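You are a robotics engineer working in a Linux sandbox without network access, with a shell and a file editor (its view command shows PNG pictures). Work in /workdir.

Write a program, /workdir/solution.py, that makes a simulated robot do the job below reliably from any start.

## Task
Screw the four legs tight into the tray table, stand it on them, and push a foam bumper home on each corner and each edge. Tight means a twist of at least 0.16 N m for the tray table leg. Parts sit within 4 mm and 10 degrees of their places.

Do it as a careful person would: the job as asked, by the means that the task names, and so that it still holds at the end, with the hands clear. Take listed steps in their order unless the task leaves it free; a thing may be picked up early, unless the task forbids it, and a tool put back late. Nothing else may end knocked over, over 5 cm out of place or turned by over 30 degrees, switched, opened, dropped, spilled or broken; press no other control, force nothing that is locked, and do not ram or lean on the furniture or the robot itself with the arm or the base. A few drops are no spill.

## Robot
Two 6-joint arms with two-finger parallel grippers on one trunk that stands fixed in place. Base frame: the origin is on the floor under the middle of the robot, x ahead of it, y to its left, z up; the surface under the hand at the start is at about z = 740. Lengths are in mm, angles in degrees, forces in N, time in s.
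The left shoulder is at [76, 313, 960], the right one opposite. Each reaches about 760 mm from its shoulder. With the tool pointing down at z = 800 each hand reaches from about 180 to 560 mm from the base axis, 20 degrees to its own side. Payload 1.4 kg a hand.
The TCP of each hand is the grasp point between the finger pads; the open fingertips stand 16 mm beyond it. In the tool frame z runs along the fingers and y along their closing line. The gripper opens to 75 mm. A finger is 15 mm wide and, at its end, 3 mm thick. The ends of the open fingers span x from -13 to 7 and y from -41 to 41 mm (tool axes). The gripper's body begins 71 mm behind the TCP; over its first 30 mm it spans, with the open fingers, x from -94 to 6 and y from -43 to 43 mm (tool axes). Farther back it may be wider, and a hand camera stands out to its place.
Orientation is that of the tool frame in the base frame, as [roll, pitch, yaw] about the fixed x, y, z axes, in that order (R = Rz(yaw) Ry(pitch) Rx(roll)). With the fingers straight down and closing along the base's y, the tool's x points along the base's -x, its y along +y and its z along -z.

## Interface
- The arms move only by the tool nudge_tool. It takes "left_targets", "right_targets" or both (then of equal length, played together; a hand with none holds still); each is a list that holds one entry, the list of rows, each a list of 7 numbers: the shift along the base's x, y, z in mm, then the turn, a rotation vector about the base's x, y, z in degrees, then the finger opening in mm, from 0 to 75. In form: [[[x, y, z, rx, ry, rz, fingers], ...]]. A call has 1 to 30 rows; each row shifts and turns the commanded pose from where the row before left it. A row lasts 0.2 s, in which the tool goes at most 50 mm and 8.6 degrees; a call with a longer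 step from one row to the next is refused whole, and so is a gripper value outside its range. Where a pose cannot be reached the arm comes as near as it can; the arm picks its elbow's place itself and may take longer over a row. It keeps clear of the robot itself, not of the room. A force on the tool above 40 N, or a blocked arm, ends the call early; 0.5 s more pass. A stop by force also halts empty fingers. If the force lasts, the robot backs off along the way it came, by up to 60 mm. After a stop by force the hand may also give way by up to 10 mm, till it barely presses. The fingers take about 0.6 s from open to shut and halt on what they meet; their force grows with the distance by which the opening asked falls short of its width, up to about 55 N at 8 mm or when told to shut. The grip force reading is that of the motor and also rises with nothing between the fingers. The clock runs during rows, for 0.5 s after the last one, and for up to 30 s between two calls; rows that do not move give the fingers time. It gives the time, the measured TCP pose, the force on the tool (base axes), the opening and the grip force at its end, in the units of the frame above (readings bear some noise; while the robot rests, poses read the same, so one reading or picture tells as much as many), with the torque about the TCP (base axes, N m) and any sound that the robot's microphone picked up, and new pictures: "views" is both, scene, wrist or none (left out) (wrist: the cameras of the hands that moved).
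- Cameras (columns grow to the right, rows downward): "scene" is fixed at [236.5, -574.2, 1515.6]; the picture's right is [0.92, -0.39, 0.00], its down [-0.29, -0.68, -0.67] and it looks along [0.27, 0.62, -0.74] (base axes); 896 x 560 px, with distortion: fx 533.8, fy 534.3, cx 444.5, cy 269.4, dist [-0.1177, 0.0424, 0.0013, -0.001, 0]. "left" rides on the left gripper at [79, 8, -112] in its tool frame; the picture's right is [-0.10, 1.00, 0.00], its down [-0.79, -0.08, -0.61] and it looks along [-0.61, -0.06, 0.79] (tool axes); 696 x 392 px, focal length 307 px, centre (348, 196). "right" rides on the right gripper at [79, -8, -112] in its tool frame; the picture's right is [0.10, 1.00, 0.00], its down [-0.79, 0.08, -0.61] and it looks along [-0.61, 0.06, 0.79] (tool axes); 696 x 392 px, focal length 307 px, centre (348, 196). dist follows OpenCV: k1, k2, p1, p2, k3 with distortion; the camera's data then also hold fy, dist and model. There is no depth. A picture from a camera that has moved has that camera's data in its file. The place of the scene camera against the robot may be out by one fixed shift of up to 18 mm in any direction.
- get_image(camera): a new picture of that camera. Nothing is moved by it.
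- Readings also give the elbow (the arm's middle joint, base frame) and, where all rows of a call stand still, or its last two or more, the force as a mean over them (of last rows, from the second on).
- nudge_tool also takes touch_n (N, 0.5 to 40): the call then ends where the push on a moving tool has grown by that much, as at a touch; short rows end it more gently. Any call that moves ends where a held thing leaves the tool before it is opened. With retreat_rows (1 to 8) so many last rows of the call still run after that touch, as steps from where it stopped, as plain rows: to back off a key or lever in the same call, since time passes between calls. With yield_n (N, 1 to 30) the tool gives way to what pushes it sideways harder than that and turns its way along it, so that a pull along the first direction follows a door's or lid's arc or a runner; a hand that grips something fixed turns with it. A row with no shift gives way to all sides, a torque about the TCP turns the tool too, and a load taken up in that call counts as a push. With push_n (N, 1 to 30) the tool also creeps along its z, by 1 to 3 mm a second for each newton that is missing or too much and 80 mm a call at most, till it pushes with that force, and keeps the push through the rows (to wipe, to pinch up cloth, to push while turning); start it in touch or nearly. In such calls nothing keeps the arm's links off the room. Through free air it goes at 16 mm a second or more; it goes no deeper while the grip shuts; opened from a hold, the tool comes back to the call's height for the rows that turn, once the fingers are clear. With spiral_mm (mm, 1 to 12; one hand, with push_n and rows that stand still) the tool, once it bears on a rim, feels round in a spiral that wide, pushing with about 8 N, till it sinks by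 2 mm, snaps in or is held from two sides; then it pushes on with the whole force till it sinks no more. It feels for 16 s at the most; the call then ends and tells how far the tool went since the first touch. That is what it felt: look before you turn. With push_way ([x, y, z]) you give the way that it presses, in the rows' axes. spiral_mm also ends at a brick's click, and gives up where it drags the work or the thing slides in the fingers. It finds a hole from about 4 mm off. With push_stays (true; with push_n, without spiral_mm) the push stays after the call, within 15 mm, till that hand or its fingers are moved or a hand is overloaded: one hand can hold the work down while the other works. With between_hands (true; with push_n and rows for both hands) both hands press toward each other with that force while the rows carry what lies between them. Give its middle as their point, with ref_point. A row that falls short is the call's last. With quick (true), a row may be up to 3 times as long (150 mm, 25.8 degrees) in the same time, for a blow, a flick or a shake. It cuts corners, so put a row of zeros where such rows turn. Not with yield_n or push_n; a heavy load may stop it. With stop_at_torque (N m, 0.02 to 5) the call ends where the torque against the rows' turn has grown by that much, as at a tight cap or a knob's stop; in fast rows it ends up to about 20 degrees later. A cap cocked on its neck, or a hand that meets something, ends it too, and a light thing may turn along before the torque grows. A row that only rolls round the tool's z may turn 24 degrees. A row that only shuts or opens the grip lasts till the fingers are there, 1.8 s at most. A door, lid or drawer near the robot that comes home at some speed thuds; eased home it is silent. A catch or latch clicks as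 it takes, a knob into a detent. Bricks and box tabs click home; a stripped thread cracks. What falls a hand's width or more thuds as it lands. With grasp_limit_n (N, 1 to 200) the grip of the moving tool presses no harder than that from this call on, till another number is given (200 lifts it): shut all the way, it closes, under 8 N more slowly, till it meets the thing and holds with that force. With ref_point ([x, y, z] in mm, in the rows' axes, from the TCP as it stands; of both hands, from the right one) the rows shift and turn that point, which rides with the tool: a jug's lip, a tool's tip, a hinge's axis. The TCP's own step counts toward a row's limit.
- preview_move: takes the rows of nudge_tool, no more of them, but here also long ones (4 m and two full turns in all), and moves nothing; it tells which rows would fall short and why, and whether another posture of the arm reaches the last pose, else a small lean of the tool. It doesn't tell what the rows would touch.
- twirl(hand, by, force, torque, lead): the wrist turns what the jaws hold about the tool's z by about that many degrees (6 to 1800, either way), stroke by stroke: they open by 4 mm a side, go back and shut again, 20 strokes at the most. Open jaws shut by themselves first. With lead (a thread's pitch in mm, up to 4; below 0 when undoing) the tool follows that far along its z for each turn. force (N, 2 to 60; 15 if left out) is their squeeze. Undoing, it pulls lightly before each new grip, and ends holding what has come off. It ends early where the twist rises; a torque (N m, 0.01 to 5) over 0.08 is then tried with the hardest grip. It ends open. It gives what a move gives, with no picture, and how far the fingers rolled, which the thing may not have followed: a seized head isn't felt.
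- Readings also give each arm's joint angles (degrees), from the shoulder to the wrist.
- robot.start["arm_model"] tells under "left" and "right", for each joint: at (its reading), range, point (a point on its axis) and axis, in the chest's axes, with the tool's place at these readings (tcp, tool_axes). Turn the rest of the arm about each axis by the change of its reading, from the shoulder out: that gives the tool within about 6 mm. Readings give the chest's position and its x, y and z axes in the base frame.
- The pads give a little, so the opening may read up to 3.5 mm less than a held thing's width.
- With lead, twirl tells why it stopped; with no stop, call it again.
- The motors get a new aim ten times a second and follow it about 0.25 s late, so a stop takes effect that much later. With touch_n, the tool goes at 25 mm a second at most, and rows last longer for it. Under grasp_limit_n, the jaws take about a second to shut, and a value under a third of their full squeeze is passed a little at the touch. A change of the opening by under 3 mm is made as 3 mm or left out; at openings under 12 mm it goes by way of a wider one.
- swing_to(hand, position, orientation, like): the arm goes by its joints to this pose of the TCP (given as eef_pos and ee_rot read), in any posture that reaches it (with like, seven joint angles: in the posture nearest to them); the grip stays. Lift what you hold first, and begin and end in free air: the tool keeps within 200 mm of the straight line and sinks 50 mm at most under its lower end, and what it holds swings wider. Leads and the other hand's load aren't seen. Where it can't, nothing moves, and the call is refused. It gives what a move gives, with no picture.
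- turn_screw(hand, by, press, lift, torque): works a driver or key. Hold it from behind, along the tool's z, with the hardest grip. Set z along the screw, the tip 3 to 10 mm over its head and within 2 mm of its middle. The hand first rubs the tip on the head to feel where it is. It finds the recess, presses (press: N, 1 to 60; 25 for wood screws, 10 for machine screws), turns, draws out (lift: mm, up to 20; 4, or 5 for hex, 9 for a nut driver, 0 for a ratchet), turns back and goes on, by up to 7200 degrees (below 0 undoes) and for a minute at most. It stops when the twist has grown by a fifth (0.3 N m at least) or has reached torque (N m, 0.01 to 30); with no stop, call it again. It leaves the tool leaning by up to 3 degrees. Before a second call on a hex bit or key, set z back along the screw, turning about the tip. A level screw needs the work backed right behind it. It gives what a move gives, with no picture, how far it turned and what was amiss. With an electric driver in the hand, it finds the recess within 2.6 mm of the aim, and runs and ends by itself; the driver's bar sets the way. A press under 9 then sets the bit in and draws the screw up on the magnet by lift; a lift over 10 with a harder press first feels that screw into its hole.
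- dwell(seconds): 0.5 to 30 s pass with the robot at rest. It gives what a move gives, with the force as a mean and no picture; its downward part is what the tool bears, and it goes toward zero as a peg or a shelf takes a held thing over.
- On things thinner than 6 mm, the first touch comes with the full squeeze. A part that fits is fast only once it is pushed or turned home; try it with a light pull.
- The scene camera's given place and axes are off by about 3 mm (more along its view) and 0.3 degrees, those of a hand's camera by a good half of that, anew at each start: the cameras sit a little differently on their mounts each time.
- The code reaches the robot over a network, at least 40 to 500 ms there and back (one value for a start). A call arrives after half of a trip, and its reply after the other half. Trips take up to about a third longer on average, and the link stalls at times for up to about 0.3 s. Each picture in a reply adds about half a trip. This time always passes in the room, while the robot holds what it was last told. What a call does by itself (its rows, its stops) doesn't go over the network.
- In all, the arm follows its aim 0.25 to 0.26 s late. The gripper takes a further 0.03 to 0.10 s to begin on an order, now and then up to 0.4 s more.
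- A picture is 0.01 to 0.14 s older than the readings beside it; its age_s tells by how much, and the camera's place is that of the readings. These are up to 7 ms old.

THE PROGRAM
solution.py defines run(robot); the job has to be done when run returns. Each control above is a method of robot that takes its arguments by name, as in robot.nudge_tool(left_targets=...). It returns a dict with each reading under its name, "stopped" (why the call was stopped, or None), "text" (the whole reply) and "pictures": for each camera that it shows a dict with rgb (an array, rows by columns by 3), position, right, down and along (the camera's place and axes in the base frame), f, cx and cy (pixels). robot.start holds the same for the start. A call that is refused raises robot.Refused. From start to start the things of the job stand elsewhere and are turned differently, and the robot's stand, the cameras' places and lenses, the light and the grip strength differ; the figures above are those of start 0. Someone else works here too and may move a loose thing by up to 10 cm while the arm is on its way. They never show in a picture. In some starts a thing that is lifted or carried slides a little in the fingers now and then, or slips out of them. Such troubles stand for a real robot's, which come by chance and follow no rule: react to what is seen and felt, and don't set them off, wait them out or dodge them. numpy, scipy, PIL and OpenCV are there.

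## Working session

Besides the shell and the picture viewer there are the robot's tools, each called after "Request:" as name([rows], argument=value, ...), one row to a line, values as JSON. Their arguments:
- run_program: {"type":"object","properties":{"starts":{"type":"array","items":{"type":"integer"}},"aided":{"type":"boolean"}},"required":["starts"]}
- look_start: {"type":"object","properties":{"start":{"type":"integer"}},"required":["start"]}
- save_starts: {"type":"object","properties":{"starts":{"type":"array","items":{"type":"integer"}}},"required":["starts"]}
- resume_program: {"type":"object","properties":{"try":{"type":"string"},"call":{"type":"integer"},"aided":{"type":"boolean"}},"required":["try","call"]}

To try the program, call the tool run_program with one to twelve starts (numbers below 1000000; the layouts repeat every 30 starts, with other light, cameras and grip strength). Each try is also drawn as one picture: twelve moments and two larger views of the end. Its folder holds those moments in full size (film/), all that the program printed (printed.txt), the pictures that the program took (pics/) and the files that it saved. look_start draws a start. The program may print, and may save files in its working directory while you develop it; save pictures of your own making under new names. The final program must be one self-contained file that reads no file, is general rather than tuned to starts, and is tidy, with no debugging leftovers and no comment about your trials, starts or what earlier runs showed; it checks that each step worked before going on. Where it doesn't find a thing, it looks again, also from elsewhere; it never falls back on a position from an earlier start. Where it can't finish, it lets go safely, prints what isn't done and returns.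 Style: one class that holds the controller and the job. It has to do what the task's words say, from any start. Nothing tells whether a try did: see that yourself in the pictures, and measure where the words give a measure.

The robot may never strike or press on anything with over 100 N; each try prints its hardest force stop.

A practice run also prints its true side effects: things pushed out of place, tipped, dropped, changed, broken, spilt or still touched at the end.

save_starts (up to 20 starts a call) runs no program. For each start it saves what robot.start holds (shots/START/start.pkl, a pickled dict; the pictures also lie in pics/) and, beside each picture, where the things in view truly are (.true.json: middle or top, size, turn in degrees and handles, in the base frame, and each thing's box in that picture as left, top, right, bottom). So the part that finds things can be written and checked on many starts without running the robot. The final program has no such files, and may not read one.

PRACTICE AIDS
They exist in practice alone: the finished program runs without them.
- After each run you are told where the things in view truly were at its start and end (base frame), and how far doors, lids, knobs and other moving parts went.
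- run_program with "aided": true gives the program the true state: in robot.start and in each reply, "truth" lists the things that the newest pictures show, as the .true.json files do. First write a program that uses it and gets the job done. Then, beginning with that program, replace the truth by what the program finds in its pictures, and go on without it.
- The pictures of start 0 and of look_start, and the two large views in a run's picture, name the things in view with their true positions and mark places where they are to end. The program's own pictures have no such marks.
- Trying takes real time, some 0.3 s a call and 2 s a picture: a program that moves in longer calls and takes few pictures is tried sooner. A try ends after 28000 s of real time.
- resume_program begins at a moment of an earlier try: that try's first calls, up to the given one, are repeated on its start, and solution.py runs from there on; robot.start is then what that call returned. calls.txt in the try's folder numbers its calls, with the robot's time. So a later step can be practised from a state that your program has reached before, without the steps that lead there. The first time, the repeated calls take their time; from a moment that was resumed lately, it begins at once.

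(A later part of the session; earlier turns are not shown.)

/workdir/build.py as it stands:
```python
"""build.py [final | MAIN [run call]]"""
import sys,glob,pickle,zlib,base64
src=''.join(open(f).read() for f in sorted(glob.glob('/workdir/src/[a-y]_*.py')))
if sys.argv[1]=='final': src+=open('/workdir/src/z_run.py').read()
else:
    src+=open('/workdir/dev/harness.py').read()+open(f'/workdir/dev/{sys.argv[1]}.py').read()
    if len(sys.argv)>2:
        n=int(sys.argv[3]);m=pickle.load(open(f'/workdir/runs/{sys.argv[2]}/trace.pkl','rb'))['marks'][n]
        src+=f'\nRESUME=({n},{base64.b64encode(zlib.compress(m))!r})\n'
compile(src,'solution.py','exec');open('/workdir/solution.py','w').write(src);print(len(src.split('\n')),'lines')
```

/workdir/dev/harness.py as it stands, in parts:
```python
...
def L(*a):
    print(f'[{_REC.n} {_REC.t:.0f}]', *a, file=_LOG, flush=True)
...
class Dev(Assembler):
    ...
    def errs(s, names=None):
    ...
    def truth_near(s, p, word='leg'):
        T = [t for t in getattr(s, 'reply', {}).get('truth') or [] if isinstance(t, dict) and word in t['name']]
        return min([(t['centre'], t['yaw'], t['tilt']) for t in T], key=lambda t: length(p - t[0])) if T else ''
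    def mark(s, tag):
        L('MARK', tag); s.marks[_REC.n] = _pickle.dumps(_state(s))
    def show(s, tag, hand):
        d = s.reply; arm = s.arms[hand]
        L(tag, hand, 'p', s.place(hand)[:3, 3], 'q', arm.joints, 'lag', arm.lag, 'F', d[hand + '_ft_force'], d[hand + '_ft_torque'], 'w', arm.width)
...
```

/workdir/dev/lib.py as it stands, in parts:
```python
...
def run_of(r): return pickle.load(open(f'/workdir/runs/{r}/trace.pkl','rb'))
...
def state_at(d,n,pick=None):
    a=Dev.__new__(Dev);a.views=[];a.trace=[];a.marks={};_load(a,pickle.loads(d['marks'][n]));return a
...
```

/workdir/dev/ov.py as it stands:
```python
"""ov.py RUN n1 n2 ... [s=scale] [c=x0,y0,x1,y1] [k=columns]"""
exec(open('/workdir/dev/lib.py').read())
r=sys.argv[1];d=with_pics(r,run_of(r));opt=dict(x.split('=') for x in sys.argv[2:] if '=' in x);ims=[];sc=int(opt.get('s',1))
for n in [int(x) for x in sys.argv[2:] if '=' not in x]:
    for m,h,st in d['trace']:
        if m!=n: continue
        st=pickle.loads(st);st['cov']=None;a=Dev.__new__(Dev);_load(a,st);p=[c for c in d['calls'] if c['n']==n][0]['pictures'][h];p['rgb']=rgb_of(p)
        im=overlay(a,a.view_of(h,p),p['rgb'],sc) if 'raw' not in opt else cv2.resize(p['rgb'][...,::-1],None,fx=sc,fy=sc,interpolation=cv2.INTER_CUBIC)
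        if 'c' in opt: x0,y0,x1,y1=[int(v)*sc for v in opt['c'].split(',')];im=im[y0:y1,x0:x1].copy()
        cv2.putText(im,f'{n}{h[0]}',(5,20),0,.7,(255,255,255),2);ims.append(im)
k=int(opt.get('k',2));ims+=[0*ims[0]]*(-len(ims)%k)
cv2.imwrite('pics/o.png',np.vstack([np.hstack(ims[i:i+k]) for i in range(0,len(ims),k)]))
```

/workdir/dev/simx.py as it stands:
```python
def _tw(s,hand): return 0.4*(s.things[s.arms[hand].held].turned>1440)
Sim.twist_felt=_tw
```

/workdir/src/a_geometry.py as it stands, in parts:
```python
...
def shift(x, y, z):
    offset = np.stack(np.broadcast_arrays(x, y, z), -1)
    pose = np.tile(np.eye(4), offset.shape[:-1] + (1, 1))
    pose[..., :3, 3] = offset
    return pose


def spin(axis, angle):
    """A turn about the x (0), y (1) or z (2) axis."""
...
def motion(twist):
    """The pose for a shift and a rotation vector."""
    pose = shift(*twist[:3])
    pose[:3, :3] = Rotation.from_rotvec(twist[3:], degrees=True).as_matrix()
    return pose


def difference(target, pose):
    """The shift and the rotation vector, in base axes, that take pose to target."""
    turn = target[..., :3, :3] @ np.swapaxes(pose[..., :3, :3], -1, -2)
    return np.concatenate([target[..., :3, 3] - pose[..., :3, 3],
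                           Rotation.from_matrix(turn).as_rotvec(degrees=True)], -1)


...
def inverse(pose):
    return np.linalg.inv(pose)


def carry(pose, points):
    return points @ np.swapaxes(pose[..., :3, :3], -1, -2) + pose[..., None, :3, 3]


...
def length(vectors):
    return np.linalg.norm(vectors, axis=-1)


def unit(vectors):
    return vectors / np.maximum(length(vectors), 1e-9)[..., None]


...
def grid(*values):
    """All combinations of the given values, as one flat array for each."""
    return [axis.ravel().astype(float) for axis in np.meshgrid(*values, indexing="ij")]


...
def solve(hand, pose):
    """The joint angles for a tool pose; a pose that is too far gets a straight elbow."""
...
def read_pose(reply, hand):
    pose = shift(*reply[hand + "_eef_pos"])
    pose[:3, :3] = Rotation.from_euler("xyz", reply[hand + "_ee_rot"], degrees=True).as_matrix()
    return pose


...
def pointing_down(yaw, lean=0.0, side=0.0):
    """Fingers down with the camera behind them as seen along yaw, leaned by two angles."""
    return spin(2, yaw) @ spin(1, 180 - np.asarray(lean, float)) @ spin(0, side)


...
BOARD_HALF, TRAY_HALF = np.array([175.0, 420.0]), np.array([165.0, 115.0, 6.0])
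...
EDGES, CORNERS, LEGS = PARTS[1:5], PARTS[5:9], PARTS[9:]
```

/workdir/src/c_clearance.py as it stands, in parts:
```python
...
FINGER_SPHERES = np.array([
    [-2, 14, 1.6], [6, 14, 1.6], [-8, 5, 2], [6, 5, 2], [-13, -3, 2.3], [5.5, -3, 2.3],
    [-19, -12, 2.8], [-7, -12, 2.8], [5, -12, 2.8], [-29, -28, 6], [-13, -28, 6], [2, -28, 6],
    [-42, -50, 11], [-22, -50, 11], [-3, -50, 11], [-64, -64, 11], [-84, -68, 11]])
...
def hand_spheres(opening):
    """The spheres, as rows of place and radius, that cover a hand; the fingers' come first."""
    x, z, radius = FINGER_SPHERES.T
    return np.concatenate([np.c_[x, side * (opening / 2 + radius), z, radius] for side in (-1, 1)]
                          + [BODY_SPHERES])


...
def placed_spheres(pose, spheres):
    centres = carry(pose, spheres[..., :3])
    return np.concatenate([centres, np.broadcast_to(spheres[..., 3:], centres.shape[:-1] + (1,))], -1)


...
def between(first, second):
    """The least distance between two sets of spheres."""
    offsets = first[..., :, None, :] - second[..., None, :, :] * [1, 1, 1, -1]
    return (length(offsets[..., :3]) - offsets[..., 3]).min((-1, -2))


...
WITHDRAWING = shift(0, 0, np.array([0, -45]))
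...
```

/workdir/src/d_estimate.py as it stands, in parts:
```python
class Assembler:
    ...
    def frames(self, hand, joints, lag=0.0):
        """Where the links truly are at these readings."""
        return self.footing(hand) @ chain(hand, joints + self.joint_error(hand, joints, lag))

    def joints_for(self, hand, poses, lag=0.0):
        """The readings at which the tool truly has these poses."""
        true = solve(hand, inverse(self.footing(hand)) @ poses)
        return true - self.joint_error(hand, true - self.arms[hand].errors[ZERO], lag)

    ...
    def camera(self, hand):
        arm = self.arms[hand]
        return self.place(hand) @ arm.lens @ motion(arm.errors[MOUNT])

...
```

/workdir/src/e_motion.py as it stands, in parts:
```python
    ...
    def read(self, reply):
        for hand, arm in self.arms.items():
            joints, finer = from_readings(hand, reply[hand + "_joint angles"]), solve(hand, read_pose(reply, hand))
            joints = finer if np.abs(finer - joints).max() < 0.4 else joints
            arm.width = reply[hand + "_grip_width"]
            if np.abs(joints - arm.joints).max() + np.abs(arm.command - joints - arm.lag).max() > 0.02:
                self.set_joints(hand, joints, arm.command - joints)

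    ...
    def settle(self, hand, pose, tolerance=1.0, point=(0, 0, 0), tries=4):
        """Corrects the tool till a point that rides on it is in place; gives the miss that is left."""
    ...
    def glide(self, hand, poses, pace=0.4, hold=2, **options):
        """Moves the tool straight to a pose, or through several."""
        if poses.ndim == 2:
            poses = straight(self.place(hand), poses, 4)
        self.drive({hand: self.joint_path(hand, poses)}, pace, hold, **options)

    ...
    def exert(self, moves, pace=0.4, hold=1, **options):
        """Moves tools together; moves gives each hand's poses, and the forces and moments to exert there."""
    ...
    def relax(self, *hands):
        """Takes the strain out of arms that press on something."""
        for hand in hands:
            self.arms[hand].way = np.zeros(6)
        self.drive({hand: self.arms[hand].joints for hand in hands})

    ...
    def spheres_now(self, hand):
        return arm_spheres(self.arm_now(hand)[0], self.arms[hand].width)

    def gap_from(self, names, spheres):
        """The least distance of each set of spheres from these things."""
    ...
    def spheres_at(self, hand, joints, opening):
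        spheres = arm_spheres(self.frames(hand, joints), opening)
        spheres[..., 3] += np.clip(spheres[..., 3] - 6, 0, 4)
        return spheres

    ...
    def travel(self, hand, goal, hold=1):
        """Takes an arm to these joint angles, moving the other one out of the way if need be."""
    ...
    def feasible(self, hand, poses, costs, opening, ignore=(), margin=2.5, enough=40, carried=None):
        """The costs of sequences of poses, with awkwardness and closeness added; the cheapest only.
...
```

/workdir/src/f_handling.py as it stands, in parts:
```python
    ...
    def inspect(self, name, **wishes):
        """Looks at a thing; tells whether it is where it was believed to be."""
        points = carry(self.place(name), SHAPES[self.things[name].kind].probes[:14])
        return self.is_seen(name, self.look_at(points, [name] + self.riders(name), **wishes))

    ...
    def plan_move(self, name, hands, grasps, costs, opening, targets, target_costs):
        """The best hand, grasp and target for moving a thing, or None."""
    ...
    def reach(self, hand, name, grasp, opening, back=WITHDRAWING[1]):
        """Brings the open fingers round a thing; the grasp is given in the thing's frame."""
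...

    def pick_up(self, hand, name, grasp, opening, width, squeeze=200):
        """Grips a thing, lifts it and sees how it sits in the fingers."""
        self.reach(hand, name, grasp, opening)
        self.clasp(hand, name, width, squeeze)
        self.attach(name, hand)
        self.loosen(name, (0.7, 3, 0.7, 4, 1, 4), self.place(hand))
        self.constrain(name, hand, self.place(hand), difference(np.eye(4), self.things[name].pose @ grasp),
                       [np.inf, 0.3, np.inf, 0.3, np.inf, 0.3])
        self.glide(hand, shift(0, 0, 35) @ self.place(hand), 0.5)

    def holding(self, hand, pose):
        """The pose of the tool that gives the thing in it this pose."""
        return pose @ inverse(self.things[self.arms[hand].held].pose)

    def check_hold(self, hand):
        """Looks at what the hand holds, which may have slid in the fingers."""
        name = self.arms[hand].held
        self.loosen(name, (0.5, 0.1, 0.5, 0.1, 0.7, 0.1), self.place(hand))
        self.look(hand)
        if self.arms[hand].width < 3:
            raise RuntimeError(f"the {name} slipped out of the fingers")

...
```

View /workdir/runs/025_start22/film.png

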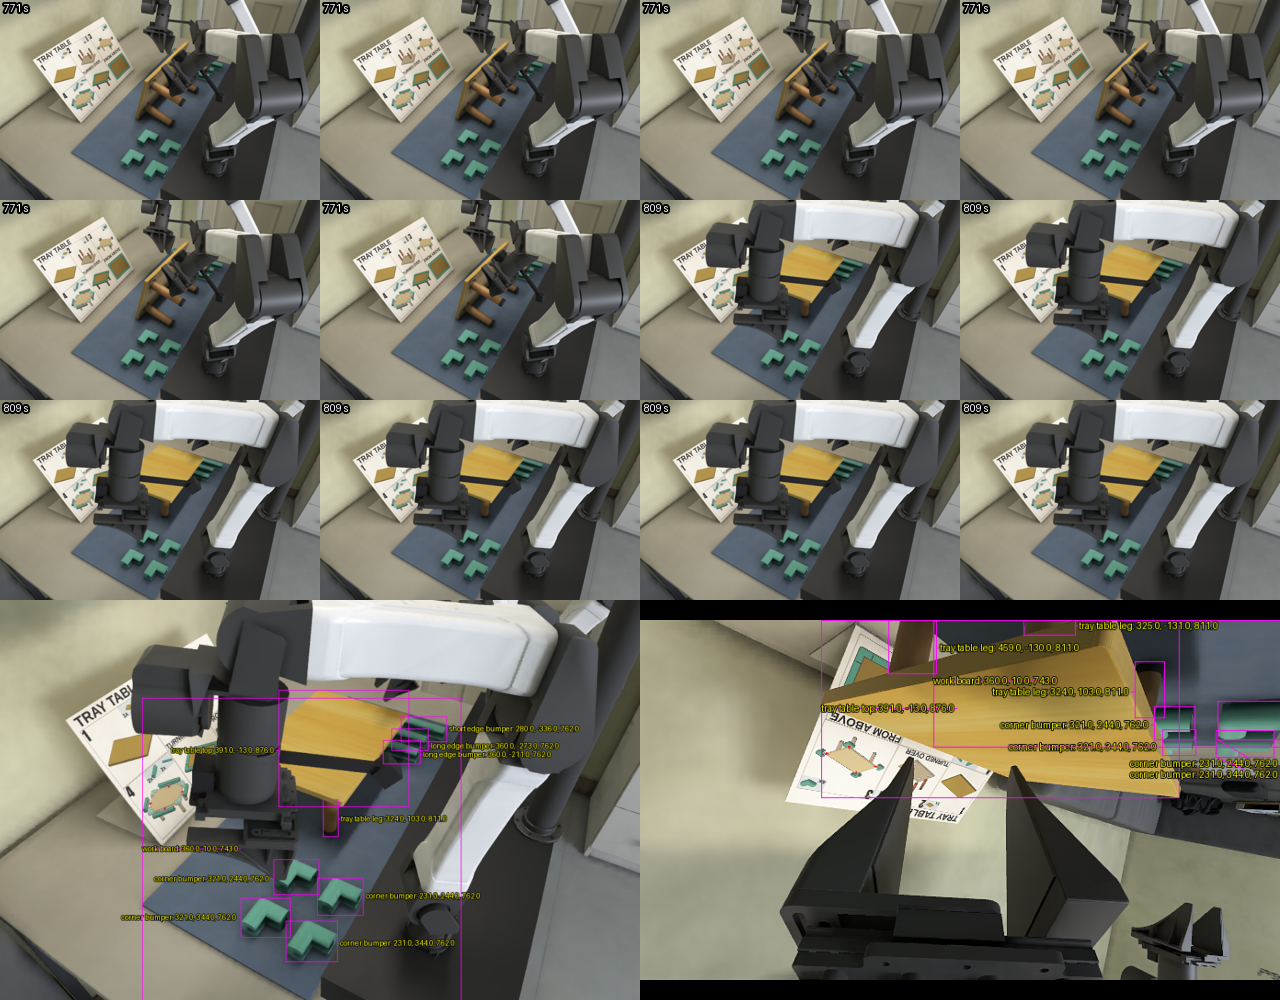

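```bash
cd /workdir; cat >> src/a_geometry.py <<'E'

# The places of the bumpers in the tray's frame, the way each goes on, and the half turn that leaves it the same.
SEATS = {kind: spin(0, 180) @ shift(*np.transpose(spots), 0) @ spin(2, turns) for kind, spots, turns in (
    ("corner bumper", [(-165, -115), (165, -115), (165, 115), (-165, 115)], [0, 90, 180, 270]),
    ("long bumper", [(0, -115), (0, 115)], [0, 180]), ("short bumper", [(165, 0), (-165, 0)], [90, 270]))}
INWARD = {"corner bumper": unit(X + Y), "long bumper": Y, "short bumper": Y}
FLIPPED = {kind: motion(np.r_[0, 0, 0, 180 * way]) for kind, way in INWARD.items()}
E
cat > src/i_bumpers.py <<'E'

    # ----------------------------------------------------------------------------------- bumpers

    def upright(self, name):
        """The half turn, if one is needed, that gives a bumper's frame an upward z axis."""
        return np.eye(4) if self.place(name)[2, 2] > 0 else FLIPPED[self.things[name].kind]

    def bumper_grasps(self, name):
        """Grasps across a bumper from above that leave its slot free, in its frame, with their costs."""
        kind = self.things[name].kind
        spots = {"corner bumper": (34, 38), "long bumper": range(-60, 61, 15), "short bumper": range(-30, 31, 15)}
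        along, lean, side, roll = grid(spots[kind], np.arange(-60, 61, 7.5), (0, 7, 14), (0, 180))
        grasps = shift(along, 4, 0) @ spin(0, side) @ pointing_down(0, lean) @ spin(2, roll)
        tips = placed_spheres(grasps, hand_spheres(30)[:2 * len(FINGER_SPHERES)])
        lowest = np.where(tips[..., 1] > 4, tips[..., 2] - tips[..., 3], np.inf).min(1)
        grasps = grasps @ shift(0, 0, (TRAY_HALF[2] + 1.8 - lowest) / grasps[:, 2, 2])
        grasps[:, :2, 3] -= (grasps @ shift(0, 0, 10))[:, :2, 3] - np.c_[along, 4 + 0 * along]
        costs = (lean / 50) ** 2 + np.abs(side - 7) / 14
        if kind == "corner bumper":
            other_arm = np.eye(4)[[1, 0, 2, 3]] @ grasps @ np.diag([1, -1, 1, 1])
            grasps, costs = np.concatenate([grasps, other_arm]), np.tile(costs, 2)
        else:
            costs += (along / 40) ** 2
        grasps = self.upright(name) @ grasps
        spheres = placed_spheres(self.place(name) @ grasps, hand_spheres(38))
        keep = self.gap_from([name], spheres) > 0
        return grasps[keep], costs[keep]

    def seat_pose(self, name, index, out=0.0):
        """The pose of a bumper at one of its places, or this far outside it."""
        kind = self.things[name].kind
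        return (self.place("tray") @ SEATS[kind][index] @ shift(*np.multiply.outer(INWARD[kind], -np.asarray(out)))
                @ self.upright(name))

    def off_seat(self, name, index):
        """How a bumper lies from its place, in the axes of that place."""
        place = self.place("tray") @ SEATS[self.things[name].kind][index]
        return difference(inverse(place) @ self.place(name) @ self.upright(name), np.eye(4))
E
cat > dev/m_b1.py <<'E'
def tr(a,p):
    return a.truth_near(p,'bumper'),a.truth_near(p,'top')
def main(a):
    name='corner bumper 1'
    name=min(CORNERS,key=lambda n:length(a.place(n)[:2,3]-[330,240]))
    idx=int(np.argmin([length(a.seat_pose(name,i)[:2,3]-[270,160]) for i in range(4)]))
    a.inspect('tray');a.inspect('tray',unlike=a.camera(a.views[-1].hand)[:3,3] if a.views else None)
    L(a.errs(['tray']))
    G,C=a.bumper_grasps(name);L(len(G))
    p=a.plan_move(name,['left'],G,C,48,a.seat_pose(name,idx)[None],np.zeros(1))
    L(p.grasp)
    a.pick_up('left',name,p.grasp,48,30,10)
    a.show('picked','left');a.check_hold('left');L(a.errs([name]))
    a.travel('left',a.joints_for('left',a.holding('left',a.seat_pose(name,idx,40))),hold=2)
    a.check_hold('left');L(a.off_seat(name,idx),tr(a,a.place(name)[:3,3]))
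    # holder
    top=a.place('tray')[:3,3]+6*Z
    yaw,lean,roll=grid(np.arange(0,91,15),np.arange(0,41,10),np.arange(-90,91,30))
    P=shift(*top+[0,-30,0])@pointing_down(yaw,lean)@spin(2,roll)@shift(0,0,-16)
    a.arms['right'].opening=0
    c=a.feasible('right',P[:,None]@WITHDRAWING,lean/20,0,['tray'])
    c+=200/np.clip(between(a.spheres_at('right',a.joints_for('right',P),0),a.spheres_now('left')),1,100)
    Ph=P[np.argmin(c)];L('holder',c.min(),a.joints_for('right',Ph))
    a.travel('right',a.joints_for('right',shift(0,0,25)@Ph),hold=2);a.glide('right',Ph,.3)
    a.exert({'right':(Ph[None],-15*Z)},.6,2);a.show('hold','right')
    a.mark('held')
    a.glide('left',a.holding('left',a.seat_pose(name,idx,30)),.3)
    L(a.settle('left',a.holding('left',a.seat_pose(name,idx,30)),.8))
    a.check_hold('left');L(a.off_seat(name,idx),tr(a,a.place(name)[:3,3]))
    a.mark('before')
    for out in (22,15,8,2,-4):
        a.glide('left',a.holding('left',a.seat_pose(name,idx,out)),.2)
        a.show(f'out {out}','left');L('   ',a.off_seat(name,idx),tr(a,a.place(name)[:3,3]))
    a.check_hold('left');L(a.off_seat(name,idx),tr(a,a.place(name)[:3,3]))
    a.mark('in')
    way=(a.seat_pose(name,idx)-a.seat_pose(name,idx,1))[:3,3]
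    for F in (3,6,9,12):
        a.exert({'left':(a.place('left')[None],way*F)},.5,3)
        a.show(f'F {F}','left');L('   ',a.off_seat(name,idx),tr(a,a.place(name)[:3,3]))
        a.mark('F')
    a.relax('left')
    a.check_hold('left');L(a.off_seat(name,idx),tr(a,a.place(name)[:3,3]))
E
python3 dev/sim.py m_b1 025_start22:247 -v
```

```text
{}
396
  plan corner bumper 1 left 2.1 slant 17 at [40.6  2.8 21.3] to [272.6 156.2 885.3] [0. 0. 1.]
[[-1.   0.  -0.3 40.6]
 [-0.   1.   0.1  2.8]
 [ 0.3  0.1 -1.  21.3]
 [ 0.   0.   0.   1. ]]
MARK pick_up left corner bumper 1 48 30 10
  grip left 0 -> 29 [0, 0, 0]
picked left p [326.9 273.7 819.8] q [ 10.7  16.8 128.3  39.5  12.9 -78.8] lag [ 0.4 -0.6 -2.   1.   0.3  0.6] F [0, 0, 0] [0, 0, 0] w 29
{}
[-28.3 -28.5   0.3  -0.   -0.1  -0.1] ('', '')
holder 2.7599513519707797 [ 37.1  35.9  72.1  64.4  -6.9 -19.3]
hold right p [389.6 -40.1 908. ] q [ 37.4  36.2  72.3  64.3  -6.8 -19.4] lag [ 0.4  4.8  3.7 -2.2  1.3 -0.8] F [0, 0, 0] [0, 0, 0] w 0
MARK held
  settle left 0.47 calls 0
0.46560147551097936
[-21.3 -21.6  -0.1  -0.    0.   -0.1] ('', '')
MARK before
out 22 left p [259.7 131.8 906.6] q [-57.9  13.5 109.4  60.7 -13.   30.2] lag [ 0.4  2.  -2.   1.  -0.7  0.6] F [0, 0, 0] [0, 0, 0] w 29
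    [-15.7 -16.   -0.1  -0.    0.   -0.1] ('', '')
out 15 left p [264.7 126.9 906.6] q [-57.6  14.8 107.6  61.  -13.1  30.5] lag [ 0.4  2.  -2.   1.  -0.7  0.6] F [0, 0, 0] [0, 0, 0] w 29
    [-10.7 -11.   -0.1  -0.    0.   -0.1] ('', '')
out 8 left p [269.7 122.  906.6] q [-57.3  16.2 105.8  61.3 -13.1  30.8] lag [ 0.4  2.  -2.   1.  -0.7  0.6] F [0, 0, 0] [0, 0, 0] w 29
    [-5.8 -6.1 -0.1 -0.   0.  -0.1] ('', '')
out 2 left p [274.  117.8 906.6] q [-57.1  17.4 104.2  61.6 -13.1  31.1] lag [ 0.4  2.  -2.   1.  -0.7  0.6] F [0, 0, 0] [0, 0, 0] w 29
    [-1.5 -1.8 -0.1 -0.   0.  -0.1] ('', '')
out -4 left p [278.3 113.6 906.7] q [-56.8  18.6 102.6  62.  -13.2  31.3] lag [ 0.4  2.  -2.   1.  -0.7  0.6] F [0, 0, 0] [0, 0, 0] w 29
    [ 2.7  2.4 -0.1 -0.   0.  -0.1] ('', '')
[ 2.7  2.4 -0.1 -0.   0.  -0.1] ('', '')
MARK in
F 3 left p [278.4 114.5 905.6] q [-56.9  18.5 102.7  61.8 -13.2  31.3] lag [ 0.  -0.7 -1.9 -3.6 -1.3  1.2] F [0, 0, 0] [0, 0, 0] w 29
    [ 1.8  2.3 -1.  -0.2  0.2  0.1] ('', '')
MARK F
F 6 left p [277.7 114.4 905.5] q [-57.   18.4 102.8  61.5 -13.2  31.4] lag [ 0.  -0.8 -2.6 -7.6 -2.   1.7] F [0, 0, 0] [0, 0, 0] w 29
    [ 1.9  1.7 -1.1 -0.2  0.3 -0.1] ('', '')
MARK F
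F 9 left p [277.  114.4 905.3] q [-57.1  18.4 102.9  61.3 -13.3  31.4] lag [  0.   -0.9  -3.2 -11.6  -2.7   2.3] F [0, 0, 0] [0, 0, 0] w 29
    [ 1.9  1.1 -1.2 -0.3  0.3 -0.2] ('', '')
MARK F
F 12 left p [276.2 114.4 905.1] q [-57.3  18.3 102.9  61.  -13.3  31.4] lag [  0.1  -1.   -3.8 -15.7  -3.5   2.8] F [0, 0, 0] [0, 0, 0] w 29
    [ 1.9  0.4 -1.3 -0.3  0.4 -0.3] ('', '')
MARK F
[ 5.9  3.7 -1.7  0.5 -0.5 -0.7] ('', '')
== 025_start22:247 calls 30 pics 8 t 56 cpu 1
```

```bash
cd /workdir; python3 build.py m_b1 025_start22 247
```

```text
2191 lines
```

Request:
resume_program(try="025_start22", call=247, aided=true)

```text
start 22: the program ran to its end; ended at 893 s after 35 calls; force stops 0; side effects: tray top is still touched; tray bumper1 is still touched; picture: runs/026_start22/film.png
truly, at the start (base frame, mm): tray table top middle [360.0, 10.0, 760.0], turned -90.0 degrees; tray table leg middle [498.0, 287.0, 761.0], turned 95.0 degrees; tray table leg middle [468.0, 377.0, 761.0], turned -96.0 degrees; tray table leg middle [446.0, 215.0, 811.0], turned 16.0 degrees; tray table leg middle [507.0, 191.0, 762.0], turned -177.0 degrees; corner bumper middle [321.0, 244.0, 762.0], turned 45.0 degrees; corner bumper middle [321.0, 344.0, 762.0], turned 45.0 degrees; corner bumper middle [231.0, 244.0, 762.0], turned 45.0 degrees; corner bumper middle [231.0, 344.0, 762.0], turned 45.0 degrees; long edge bumper middle [360.0, -211.0, 762.0], turned 0.0 degrees; short edge bumper middle [280.0, -336.0, 762.0], turned 0.0 degrees; long edge bumper middle [360.0, -273.0, 762.0], turned 0.0 degrees; short edge bumper middle [440.0, -336.0, 762.0], turned 0.0 degrees; work board middle [360.0, 10.0, 743.0], turned -90.0 degrees; tray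 table leaflet middle [710.0, 101.0, 873.0], turned -87.0 degrees
truly, at the end (base frame, mm): tray table top middle [408.0, -22.0, 876.0], turned -94.0 degrees; tray table leg middle [483.0, 89.0, 811.0], turned -77.0 degrees; tray table leg middle [349.0, 99.0, 811.0], turned 102.0 degrees; corner bumper middle [291.0, 155.0, 888.0], turned -130.0 degrees; corner bumper middle [322.0, 343.0, 762.0], turned 45.0 degrees; corner bumper middle [232.0, 243.0, 762.0], turned 45.0 degrees; corner bumper middle [232.0, 343.0, 762.0], turned 45.0 degrees; long edge bumper middle [360.0, -211.0, 762.0], turned 0.0 degrees; short edge bumper middle [280.0, -336.0, 762.0], turned 0.0 degrees; long edge bumper middle [360.0, -273.0, 762.0], turned 0.0 degrees; work board middle [360.0, 10.0, 743.0], turned -90.0 degrees; tray table leaflet middle [710.0, 101.0, 873.0], turned -87.0 degrees
calls 282 time 892.2 cpu 4 wall 111
```

```bash
cd /workdir; cat runs/026_start22/log.txt | cut -c1-260
```

```text
[249 814]   look right innov 1.3 0.17 
[251 819]   look left innov 1.8 0.25 
[251 819] {'try': (array([-0.2, -1.2,  1. ]), -90.0, 180)}
[251 819] 396
[251 819]   plan corner bumper 1 left 2.1 slant 17 at [40.6  2.8 21.3] to [272.2 156.9 884.7] [0. 0. 1.]
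[251 819] [[-1.   0.  -0.3 40.6]
 [-0.   1.   0.1  2.8]
 [ 0.3  0.1 -1.  21.3]
 [ 0.   0.   0.   1. ]]
[251 819] MARK pick_up left corner bumper 1 48 30 10
[253 825]   look left innov 2.1 0.43 
[255 830]   grip left 0 -> 27.0 14.1
[256 833] picked left p [322.8 281.9 815.8] q [ 12.8  17.2 129.5  38.2  13.  -76.8] lag [-0.4 -0.2 -2.1  0.8 -0.1  0.3] F [0.5, -0.2, -0.8] [-0.01, -0.03, 0.03] w 22.3
[257 834]   look left innov 0.7 0.27 co1:698/0.73/0.68 co1(array([-3.6,  0.4,  1.7]), 47.0, 90)
[257 834] {'co1': (array([-3.6,  0.4,  1.7]), 47.0, 90)}
[261 849]   look left innov 0.8 0.24 co1:788/0.89/0.86 co1(array([-0.9,  1.5,  0.8]), -136.0, 93)
[261 849] [-25.4 -36.4   5.3   0.1   0.9  -2.1] (([252.0, 161.0, 889.0], -136.0, 93), ([391.0, -13.0, 876.0], -90.0, 180))
[261 849] holder 2.58725842106577 [36.6 34.7 74.3 61.6 -5.1 -4.8]
[264 858] hold right p [388.  -38.8 906.6] q [36.6 35.1 74.5 61.6 -4.9 -5. ] lag [-0.6  5.7  3.5 -1.3  1.3 -0.3] F [0.8, 0.9, 19.7] [-0.09, 0.06, 0.01] w 0.0
[264 858] MARK held
[269 866]   settle left 0.56 calls 4
[269 866] 0.555729544403877
[270 867]   look left innov 1.2 0.26 co1:774/0.87/0.83 co1(array([-0.2,  0.8,  0.6]), -134.0, 93)
[270 867] [-20.  -22.3   0.1  -0.7  -0.    0.2] (([266.0, 157.0, 884.0], -134.0, 93), ([391.0, -13.0, 876.0], -90.0, 180))
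[270 867] MARK before
[271 869] out 22 left p [253.8 132.6 899.4] q [-58.3   9.6 114.6  55.2 -12.3  29.6] lag [ 0.5  2.1 -2.5 -1.9 -2.4  1.5] F [-3.4, 3.3, -0.4] [-0.03, 0.03, 0.02] w 29.2
[271 869]     [-20.5 -22.    0.4  -1.    0.5   0.3] (([266.0, 157.0, 884.0], -134.0, 93), ([391.0, -14.0, 876.0], -90.0, 180))
[272 871] out 15 left p [254.7 132.8 900.1] q [-58.1  11.5 112.7  57.2 -12.4  29.8] lag [ 0.8  2.1 -2.9 -4.3 -2.8  2. ] F [-4.8, 4.3, 0.7] [-0.06, 0.0, 0.05] w 29.2
[272 871]     [-21.1 -21.4   2.7  -2.    2.4   0.3] (([266.0, 157.0, 885.0], -134.0, 91), ([391.0, -14.0, 876.0], -90.0, 180))
[273 874] out 8 left p [255.5 133.3 901. ] q [-57.9  13.4 110.8  59.2 -12.4  30. ] lag [ 1.2  1.6 -3.2 -6.8 -3.1  2.5] F [-6.3, 5.0, 0.3] [-0.02, -0.02, 0.02] w 29.2
[273 874]     [-22.  -20.8   5.1  -3.1   4.2   0.3] (([266.0, 157.0, 886.0], -134.0, 89), ([391.0, -14.0, 876.0], -90.0, 180))
[274 876] out 2 left p [256.3 133.7 901.7] q [-57.4  14.5 109.4  60.6 -11.9  30.5] lag [ 1.3  1.2 -3.6 -8.3 -3.9  2.8] F [-9.5, 5.3, -1.5] [0.05, 0.06, 0.04] w 29.2
[274 876]     [-22.5 -20.4   6.6  -4.4   5.1   0.5] (([266.0, 157.0, 887.0], -134.0, 87), ([392.0, -14.0, 876.0], -90.0, 180))
[275 879] out -4 left p [257.7 134.3 902.7] q [-57.   15.6 108.1  62.  -11.8  31. ] lag [ 1.3  0.9 -4.2 -9.8 -4.5  3. ] F [-9.7, 6.6, -2.8] [0.1, 0.08, 0.02] w 29.2
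[275 879]     [-23.3 -19.1   8.5  -5.3   6.1   0.5] (([267.0, 157.0, 888.0], -135.0, 86), ([392.0, -14.0, 876.0], -90.0, 180))
[276 880]   look left innov 1.3 0.44 co1:774/0.87/0.83 co1(array([-0.2,  4.6,  1.9]), -135.0, 86)
[276 880] [-19.2 -21.3   9.8  -5.7   6.9   0.9] (([268.0, 157.0, 888.0], -135.0, 86), ([392.0, -14.0, 876.0], -90.0, 180))
[276 880] MARK in
[277 883] F 3 left p [256.1 132.6 901.3] q [-57.   15.6 108.2  61.9 -11.1  30.9] lag [ 1.3  0.8 -1.6 -4.9 -2.5  1. ] F [-5.5, 0.1, 0.6] [0.1, 0.02, -0.05] w 29.2
[277 883]     [-17.2 -22.    8.4  -5.9   6.3   1. ] (([268.0, 157.0, 888.0], -134.0, 86), ([392.0, -14.0, 876.0], -90.0, 180))
[277 883] MARK F
[278 885] F 6 left p [257.6 134.1 902.4] q [-56.7  15.4 108.1  61.7 -11.4  30.7] lag [  1.   -0.5  -2.  -11.7  -2.2   1.5] F [-7.3, 1.2, 2.3] [0.08, 0.03, 0.02] w 29.2
[278 885]     [-18.6 -20.8   9.7  -5.6   6.5   1.4] (([268.0, 157.0, 888.0], -134.0, 86), ([393.0, -14.0, 876.0], -90.0, 180))
[278 885] MARK F
[279 887] F 9 left p [261.3 136.2 903.4] q [-56.   15.4 107.6  61.6 -12.1  30.6] lag [  0.6  -0.9  -5.5 -15.7  -5.2   2.1] F [-9.1, 9.0, -6.1] [0.21, 0.21, 0.03] w 29.2
[279 887]     [-20.6 -17.7  10.8  -5.1   6.6   2.2] (([270.0, 157.0, 888.0], -133.0, 87), ([394.0, -14.0, 876.0], -91.0, 180))
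[279 887] MARK F
[280 889] F 12 left p [281.5 133.3 903.2] q [-54.6  15.5 107.1  58.2 -14.6  30.7] lag [ -0.2   0.3  -6.1 -16.5  -3.9   2.4] F [-9.3, 12.5, -6.6] [0.15, 0.24, 0.17] w 29.2
[280 889]     [-17.2   2.3   8.9  -1.    4.8   3.5] (([291.0, 155.0, 888.0], -130.0, 91), ([407.0, -22.0, 876.0], -94.0, 180))
[280 889] MARK F
[282 892]   look left innov 0.5 0.15 co1:774/0.89/0.84 co1(array([-0.3,  2.3,  1.4]), -130.0, 91)
[282 892] [-14.3 -28.9   3.3  -0.9   3.3   8.6] (([291.0, 155.0, 888.0], -130.0, 91), ([408.0, -22.0, 876.0], -94.0, 180))
[282 892] MARK end
```

```bash
cd /workdir; python3 dev/ov.py 026_start22 257 270 276 282 s=2 c=150,60,560,330; python3 - <<'E'
import pickle
d=pickle.load(open('/workdir/runs/026_start22/trace.pkl','rb'))
for c in d['calls']:
    if 253<c['n']: print(c['n'],c['left_grip_width'],c['left_finger_force'],[t for t in c['text'].split('\n') if not t.startswith(('left_','right_','chest','time'))])
print([t for t in d['calls'][-1]['truth'] if 'corner' in t['name'] and t['centre'][2]>800])
E
```

```text
254 48.6 0.0 ["left joints allow a turn about the tool's z of: [210.0, -30.0]"]
255 27.0 14.1 ["left joints allow a turn about the tool's z of: [210.0, -30.0]"]
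256 22.3 6.5 ["left joints allow a turn about the tool's z of: [210.0, -40.0]"]
257 22.3 6.8 ["left joints allow a turn about the tool's z of: [210.0, -40.0]"]
258 22.3 6.0 ["right joints allow a turn about the tool's z of: [130.0, -130.0]"]
259 22.3 6.0 ["left joints allow a turn about the tool's z of: [150.0, -90.0]"]
260 29.2 13.0 ["left joints allow a turn about the tool's z of: [90.0, -150.0]"]
261 29.2 13.0 ["left joints allow a turn about the tool's z of: [90.0, -150.0]"]
262 29.2 13.4 ["right joints allow a turn about the tool's z of: [120.0, -110.0]"]
263 29.2 13.9 ["right joints allow a turn about the tool's z of: [130.0, -110.0]"]
264 29.2 13.6 ["right joints allow a turn about the tool's z of: [120.0, -110.0]"]
265 29.5 13.6 ["left joints allow a turn about the tool's z of: [90.0, -160.0]"]
266 29.5 14.4 ["left joints allow a turn about the tool's z of: [90.0, -160.0]"]
267 29.5 14.3 ["left joints allow a turn about the tool's z of: [90.0, -160.0]"]
268 29.5 13.1 ["left joints allow a turn about the tool's z of: [90.0, -160.0]"]
269 29.5 14.0 ["left joints allow a turn about the tool's z of: [90.0, -160.0]"]
270 29.5 13.9 ["left joints allow a turn about the tool's z of: [90.0, -160.0]"]
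271 29.2 13.7 ["left joints allow a turn about the tool's z of: [90.0, -160.0]"]
272 29.2 13.2 ["left joints allow a turn about the tool's z of: [90.0, -160.0]"]
273 29.2 13.5 ["left joints allow a turn about the tool's z of: [80.0, -160.0]"]
274 29.2 13.2 ["left joints allow a turn about the tool's z of: [80.0, -160.0]"]
275 29.2 13.1 ["left joints allow a turn about the tool's z of: [80.0, -160.0]"]
276 29.2 13.2 ["left joints allow a turn about the tool's z of: [80.0, -160.0]"]
277 29.2 13.4 ["left joints allow a turn about the tool's z of: [90.0, -160.0]"]
278 29.2 13.0 ["left joints allow a turn about the tool's z of: [80.0, -160.0]"]
279 29.2 12.7 ["left joints allow a turn about the tool's z of: [80.0, -20.0]"]
280 29.2 13.7 ["left joints allow a turn about the tool's z of: [80.0, 0.0]"]
281 29.2 14.0 ["left joints allow a turn about the tool's z of: [80.0, -160.0]"]
282 29.2 14.1 ["left joints allow a turn about the tool's z of: [80.0, -160.0]"]
[{'name': 'corner bumper', 'centre': [291.0, 155.0, 888.0], 'size': [85.0, 33.0, 60.0], 'yaw': -130.0, 'tilt': 91, 'foot_top_z': [864.0, 911.0]}]
```

View /workdir/pics/o.png

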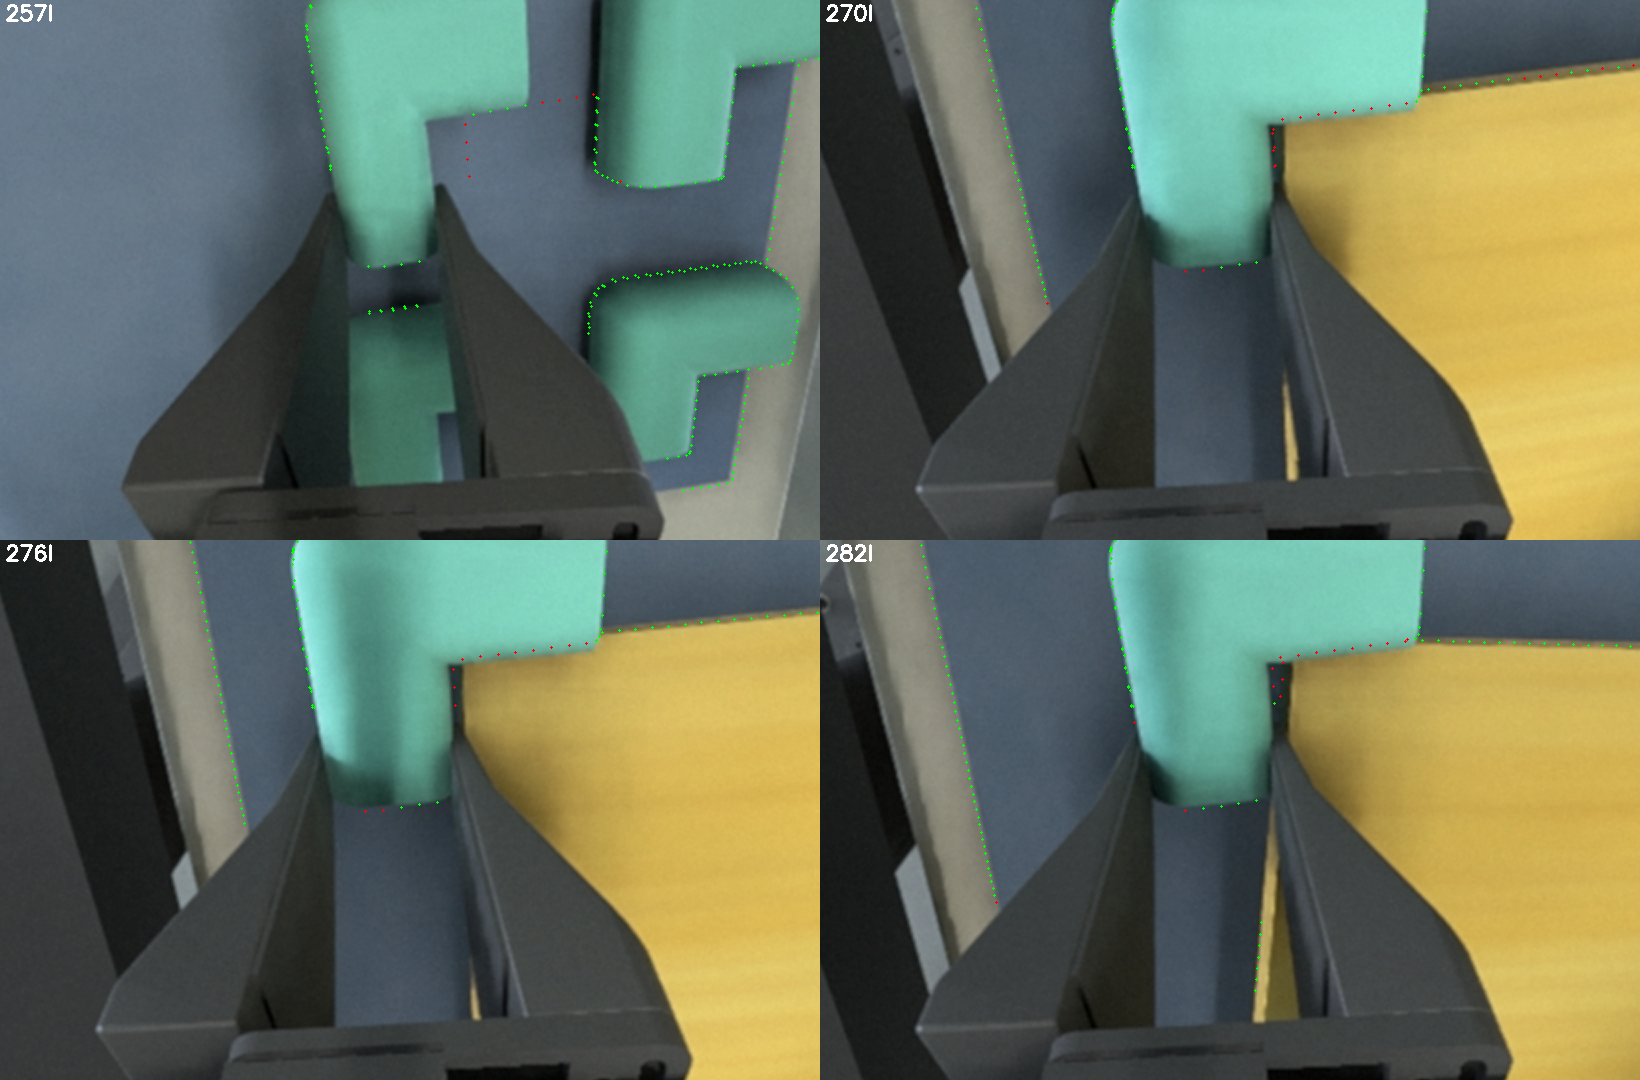

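```bash
cd /workdir; cat > dev/inh.py <<'E'
"""inh.py RUN hand first last : true bumper pose in the (estimated) tool frame"""
exec(open('/workdir/dev/lib.py').read())
r,h,n0,n1=sys.argv[1],sys.argv[2],int(sys.argv[3]),int(sys.argv[4]);d=run_of(r);a=state_at(d,min(m for m in d['marks'] if m>=n1))
B=[t for c in d['calls'] for t in c.get('truth') or [] if 'board' in t['name']][0];off=a.place('board')[:3,3]-[*B['centre'][:2],746]
for c in d['calls']:
    if n0<=c['n']<=n1:
        P=a.frames(h,solve(h,read_pose(c,h)))[6];T=[t for t in c.get('truth') or [] if 'bumper' in t['name']]
        t=min(T,key=lambda t:length(P[:3,3]-t['centre'])) if T else None
        rows=c['call'][1].get(h+'_targets',[[]])[0]
        print(c['n'],len(rows),{k:v for k,v in c['call'][1].items() if 'targets' not in k},P[:3,3],c[h+'_grip_width'],c[h+'_finger_force'],t and (carry(inverse(P),np.array([t['centre']])+off)[0],t['centre'],t['size'],t['yaw'],t['tilt'],t['foot_top_z']))
E
python3 dev/inh.py 026_start22 left 253 271
```

```text
253 1 {'views': 'wrist'} [330.2 287.1 826.1] 48.6 0.0 (array([19.7,  2. , 71.6]), [321.0, 244.0, 762.0], [85.0, 33.0, 60.0], 45.0, 90, [746.0, 779.0])
254 8 {} [325.5 280.  781.3] 48.6 0.0 (array([23. ,  3.9, 26.4]), [321.0, 244.0, 762.0], [85.0, 33.0, 60.0], 45.0, 90, [746.0, 779.0])
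255 1 {'grasp_limit_n': 10} [323.7 279.2 780.7] 27.0 14.1 (array([23.2,  3.2, 25.9]), [320.0, 243.0, 762.0], [85.0, 33.0, 60.0], 48.0, 90, [746.0, 779.0])
256 6 {} [322.6 280.3 816. ] 22.3 6.5 (array([24.9,  3.8, 27.8]), [318.0, 242.0, 796.0], [85.0, 33.0, 60.0], 47.0, 90, [779.0, 813.0])
257 1 {'views': 'wrist'} [322.7 280.3 816. ] 22.3 6.8 (array([24.9,  3.9, 27.8]), [318.0, 242.0, 796.0], [85.0, 33.0, 60.0], 47.0, 90, [779.0, 813.0])
258 0 {'quick': True} [323.1 280.4 816.2] 22.3 6.0 (array([24.2,  3.4, 26.8]), [319.0, 243.0, 797.0], [85.0, 33.0, 60.0], 47.0, 90, [779.0, 814.0])
259 20 {} [267.5 206.4 920. ] 22.3 6.0 (array([21.8,  7.8, 26.6]), [243.0, 205.0, 897.0], [85.0, 33.0, 60.0], -36.0, 92, [875.0, 919.0])
260 22 {} [235.8 136.9 903.4] 29.2 13.0 (array([27.5, 11.9, 22.3]), [252.0, 161.0, 889.0], [85.0, 33.0, 60.0], -136.0, 93, [865.0, 913.0])
261 1 {'views': 'wrist'} [235.7 136.9 903.4] 29.2 13.0 (array([27.5, 12. , 22.3]), [252.0, 161.0, 889.0], [85.0, 33.0, 60.0], -136.0, 93, [865.0, 913.0])
262 0 {'quick': True} [235.6 137.3 903.1] 29.2 13.4 (array([28.2, 12.1, 22.3]), [252.0, 162.0, 889.0], [85.0, 33.0, 60.0], -136.0, 93, [865.0, 913.0])
263 0 {} [235.5 137.4 903. ] 29.2 13.9 (array([28.1, 11.2, 22. ]), [251.0, 162.0, 889.0], [85.0, 33.0, 60.0], -136.0, 93, [865.0, 913.0])
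264 0 {} [235.5 137.4 903. ] 29.2 13.6 (array([28.1, 11.3, 21.9]), [251.0, 162.0, 889.0], [85.0, 33.0, 60.0], -136.0, 93, [865.0, 913.0])
265 6 {} [246.9 132.5 899.9] 29.5 13.6 (array([27.8,  8.9, 22. ]), [259.0, 157.0, 885.0], [85.0, 33.0, 60.0], -134.0, 92, [862.0, 908.0])
266 3 {} [251.6 132.7 898.4] 29.5 14.4 (array([27.7, 10.4, 21.5]), [265.0, 157.0, 884.0], [85.0, 33.0, 60.0], -134.0, 93, [860.0, 907.0])
267 3 {} [253.  133.  898.1] 29.5 14.3 (array([27.4,  9.9, 21.9]), [266.0, 157.0, 883.0], [85.0, 33.0, 60.0], -134.0, 93, [860.0, 907.0])
268 3 {} [251.6 132.6 898.8] 29.5 13.1 (array([27.6, 10.9, 23. ]), [266.0, 157.0, 883.0], [85.0, 33.0, 60.0], -134.0, 93, [860.0, 907.0])
269 3 {} [253.5 133.  898.6] 29.5 14.0 (array([27.4,  9.5, 21.5]), [266.0, 157.0, 884.0], [85.0, 33.0, 60.0], -134.0, 93, [860.0, 907.0])
270 1 {'views': 'wrist'} [253.5 133.  898.7] 29.5 13.9 (array([27.4,  9.5, 21.6]), [266.0, 157.0, 884.0], [85.0, 33.0, 60.0], -134.0, 93, [860.0, 907.0])
271 4 {} [254.3 133.1 898.6] 29.2 13.7 (array([27.2,  8.7, 21.6]), [266.0, 157.0, 884.0], [85.0, 33.0, 60.0], -134.0, 93, [861.0, 907.0])
```

```bash
cd /workdir; python3 - <<'E'
p='src/f_handling.py';s=open(p).read()
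s=s.replace('''    def pick_up(self, hand, name, grasp, opening, width, squeeze=200):
        """Grips a thing, lifts it and sees how it sits in the fingers."""
        self.reach(hand, name, grasp, opening)
''','''    def pick_up(self, hand, name, grasp, opening, width, squeeze=200):
        """Grips a thing and lifts it."""
        self.reach(hand, name, grasp, opening)
        if name not in LEGS:
            self.settle(hand, self.place(name) @ grasp, 1.0)
''')
open(p,'w').write(s)
p='src/i_bumpers.py';s=open(p).read()
s=s.replace("TRAY_HALF[2] + 1.8 - lowest","TRAY_HALF[2] + 3 - lowest")
open(p,'w').write(s)
s=open('dev/m_b1.py').read()
s=s.replace("a.pick_up('left',name,p.grasp,48,30,10)","a.pick_up('left',name,p.grasp,48,30,4)")
s=s.replace("""    a.travel('left',a.joints_for('left',a.holding('left',a.seat_pose(name,idx,40))),hold=2)
""","""    a.travel('left',a.joints_for('left',a.holding('left',shift(0,0,50)@a.seat_pose(name,idx,80))),hold=2)
    a.show('near','left')
    for up,out in ((25,80),(0,80),(0,65),(0,52),(0,40)):
        a.glide('left',a.holding('left',shift(0,0,up)@a.seat_pose(name,idx,out)),.5);a.show(f'near {up} {out}','left')
""")
s=s.replace("    a.mark('before')","    a.mark('before');L('in hand',(inverse(a.things[name].pose))[:3,3])")
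s=s.replace("for F in (3,6,9,12):","for F in (3,6):")
open('dev/m_b1.py','w').write(s)
E
python3 dev/sim.py m_b1 025_start22:247; python3 build.py m_b1 025_start22 247
```

```text
== 025_start22:247 calls 33 pics 8 t 60 cpu 1
2196 lines
```

Request:
resume_program(try="025_start22", call=247, aided=true)

```text
start 22: the program ran to its end; ended at 835 s after 10 calls; force stops 0; side effects: none; picture: runs/027_start22/film.png
truly, at the start (base frame, mm): tray table top middle [360.0, 10.0, 760.0], turned -90.0 degrees; tray table leg middle [498.0, 287.0, 761.0], turned 95.0 degrees; tray table leg middle [468.0, 377.0, 761.0], turned -96.0 degrees; tray table leg middle [446.0, 215.0, 811.0], turned 16.0 degrees; tray table leg middle [507.0, 191.0, 762.0], turned -177.0 degrees; corner bumper middle [321.0, 244.0, 762.0], turned 45.0 degrees; corner bumper middle [321.0, 344.0, 762.0], turned 45.0 degrees; corner bumper middle [231.0, 244.0, 762.0], turned 45.0 degrees; corner bumper middle [231.0, 344.0, 762.0], turned 45.0 degrees; long edge bumper middle [360.0, -211.0, 762.0], turned 0.0 degrees; short edge bumper middle [280.0, -336.0, 762.0], turned 0.0 degrees; long edge bumper middle [360.0, -273.0, 762.0], turned 0.0 degrees; short edge bumper middle [440.0, -336.0, 762.0], turned 0.0 degrees; work board middle [360.0, 10.0, 743.0], turned -90.0 degrees; tray table leaflet middle [710.0, 101.0, 873.0], turned -87.0 degrees
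truly, at the end (base frame, mm): tray table top middle [391.0, -13.0, 876.0], turned -90.0 degrees; tray table leg middle [458.0, 104.0, 811.0], turned -72.0 degrees; tray table leg middle [324.0, 103.0, 811.0], turned 106.0 degrees; corner bumper middle [322.0, 244.0, 762.0], turned 45.0 degrees; corner bumper middle [321.0, 344.0, 762.0], turned 45.0 degrees; corner bumper middle [231.0, 244.0, 762.0], turned 45.0 degrees; corner bumper middle [231.0, 344.0, 762.0], turned 45.0 degrees; long edge bumper middle [360.0, -211.0, 762.0], turned 0.0 degrees; short edge bumper middle [280.0, -336.0, 762.0], turned 0.0 degrees; long edge bumper middle [360.0, -273.0, 762.0], turned 0.0 degrees; work board middle [360.0, 10.0, 743.0], turned -90.0 degrees; tray table leaflet middle [710.0, 101.0, 873.0], turned -87.0 degrees
Traceback (most recent call last):
  File "solution.py", line 2143, in run
    try: main(a)
         ~~~~^^^
  File "solution.py", line 2160, in main
    a.pick_up('left',name,p.grasp,48,30,4)
    ~~~~~~~~~^^^^^^^^^^^^^^^^^^^^^^^^^^^^^
  File "solution.py", line 2127, in method
    try: return getattr(Assembler, name)(s, *a, **k)
                ~~~~~~~~~~~~~~~~~~~~~~~~^^^^^^^^^^^^
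  File "solution.py", line 1552, in pick_up
    self.clasp(hand, name, width, squeeze)
    ~~~~~~~~~~^^^^^^^^^^^^^^^^^^^^^^^^^^^^
  File "solution.py", line 1544, in clasp
    raise RuntimeError(f"the {hand} hand missed the {name}")
RuntimeError: the left hand missed the corner bumper 1

calls 257 time 834.4 cpu 2 wall 19
```

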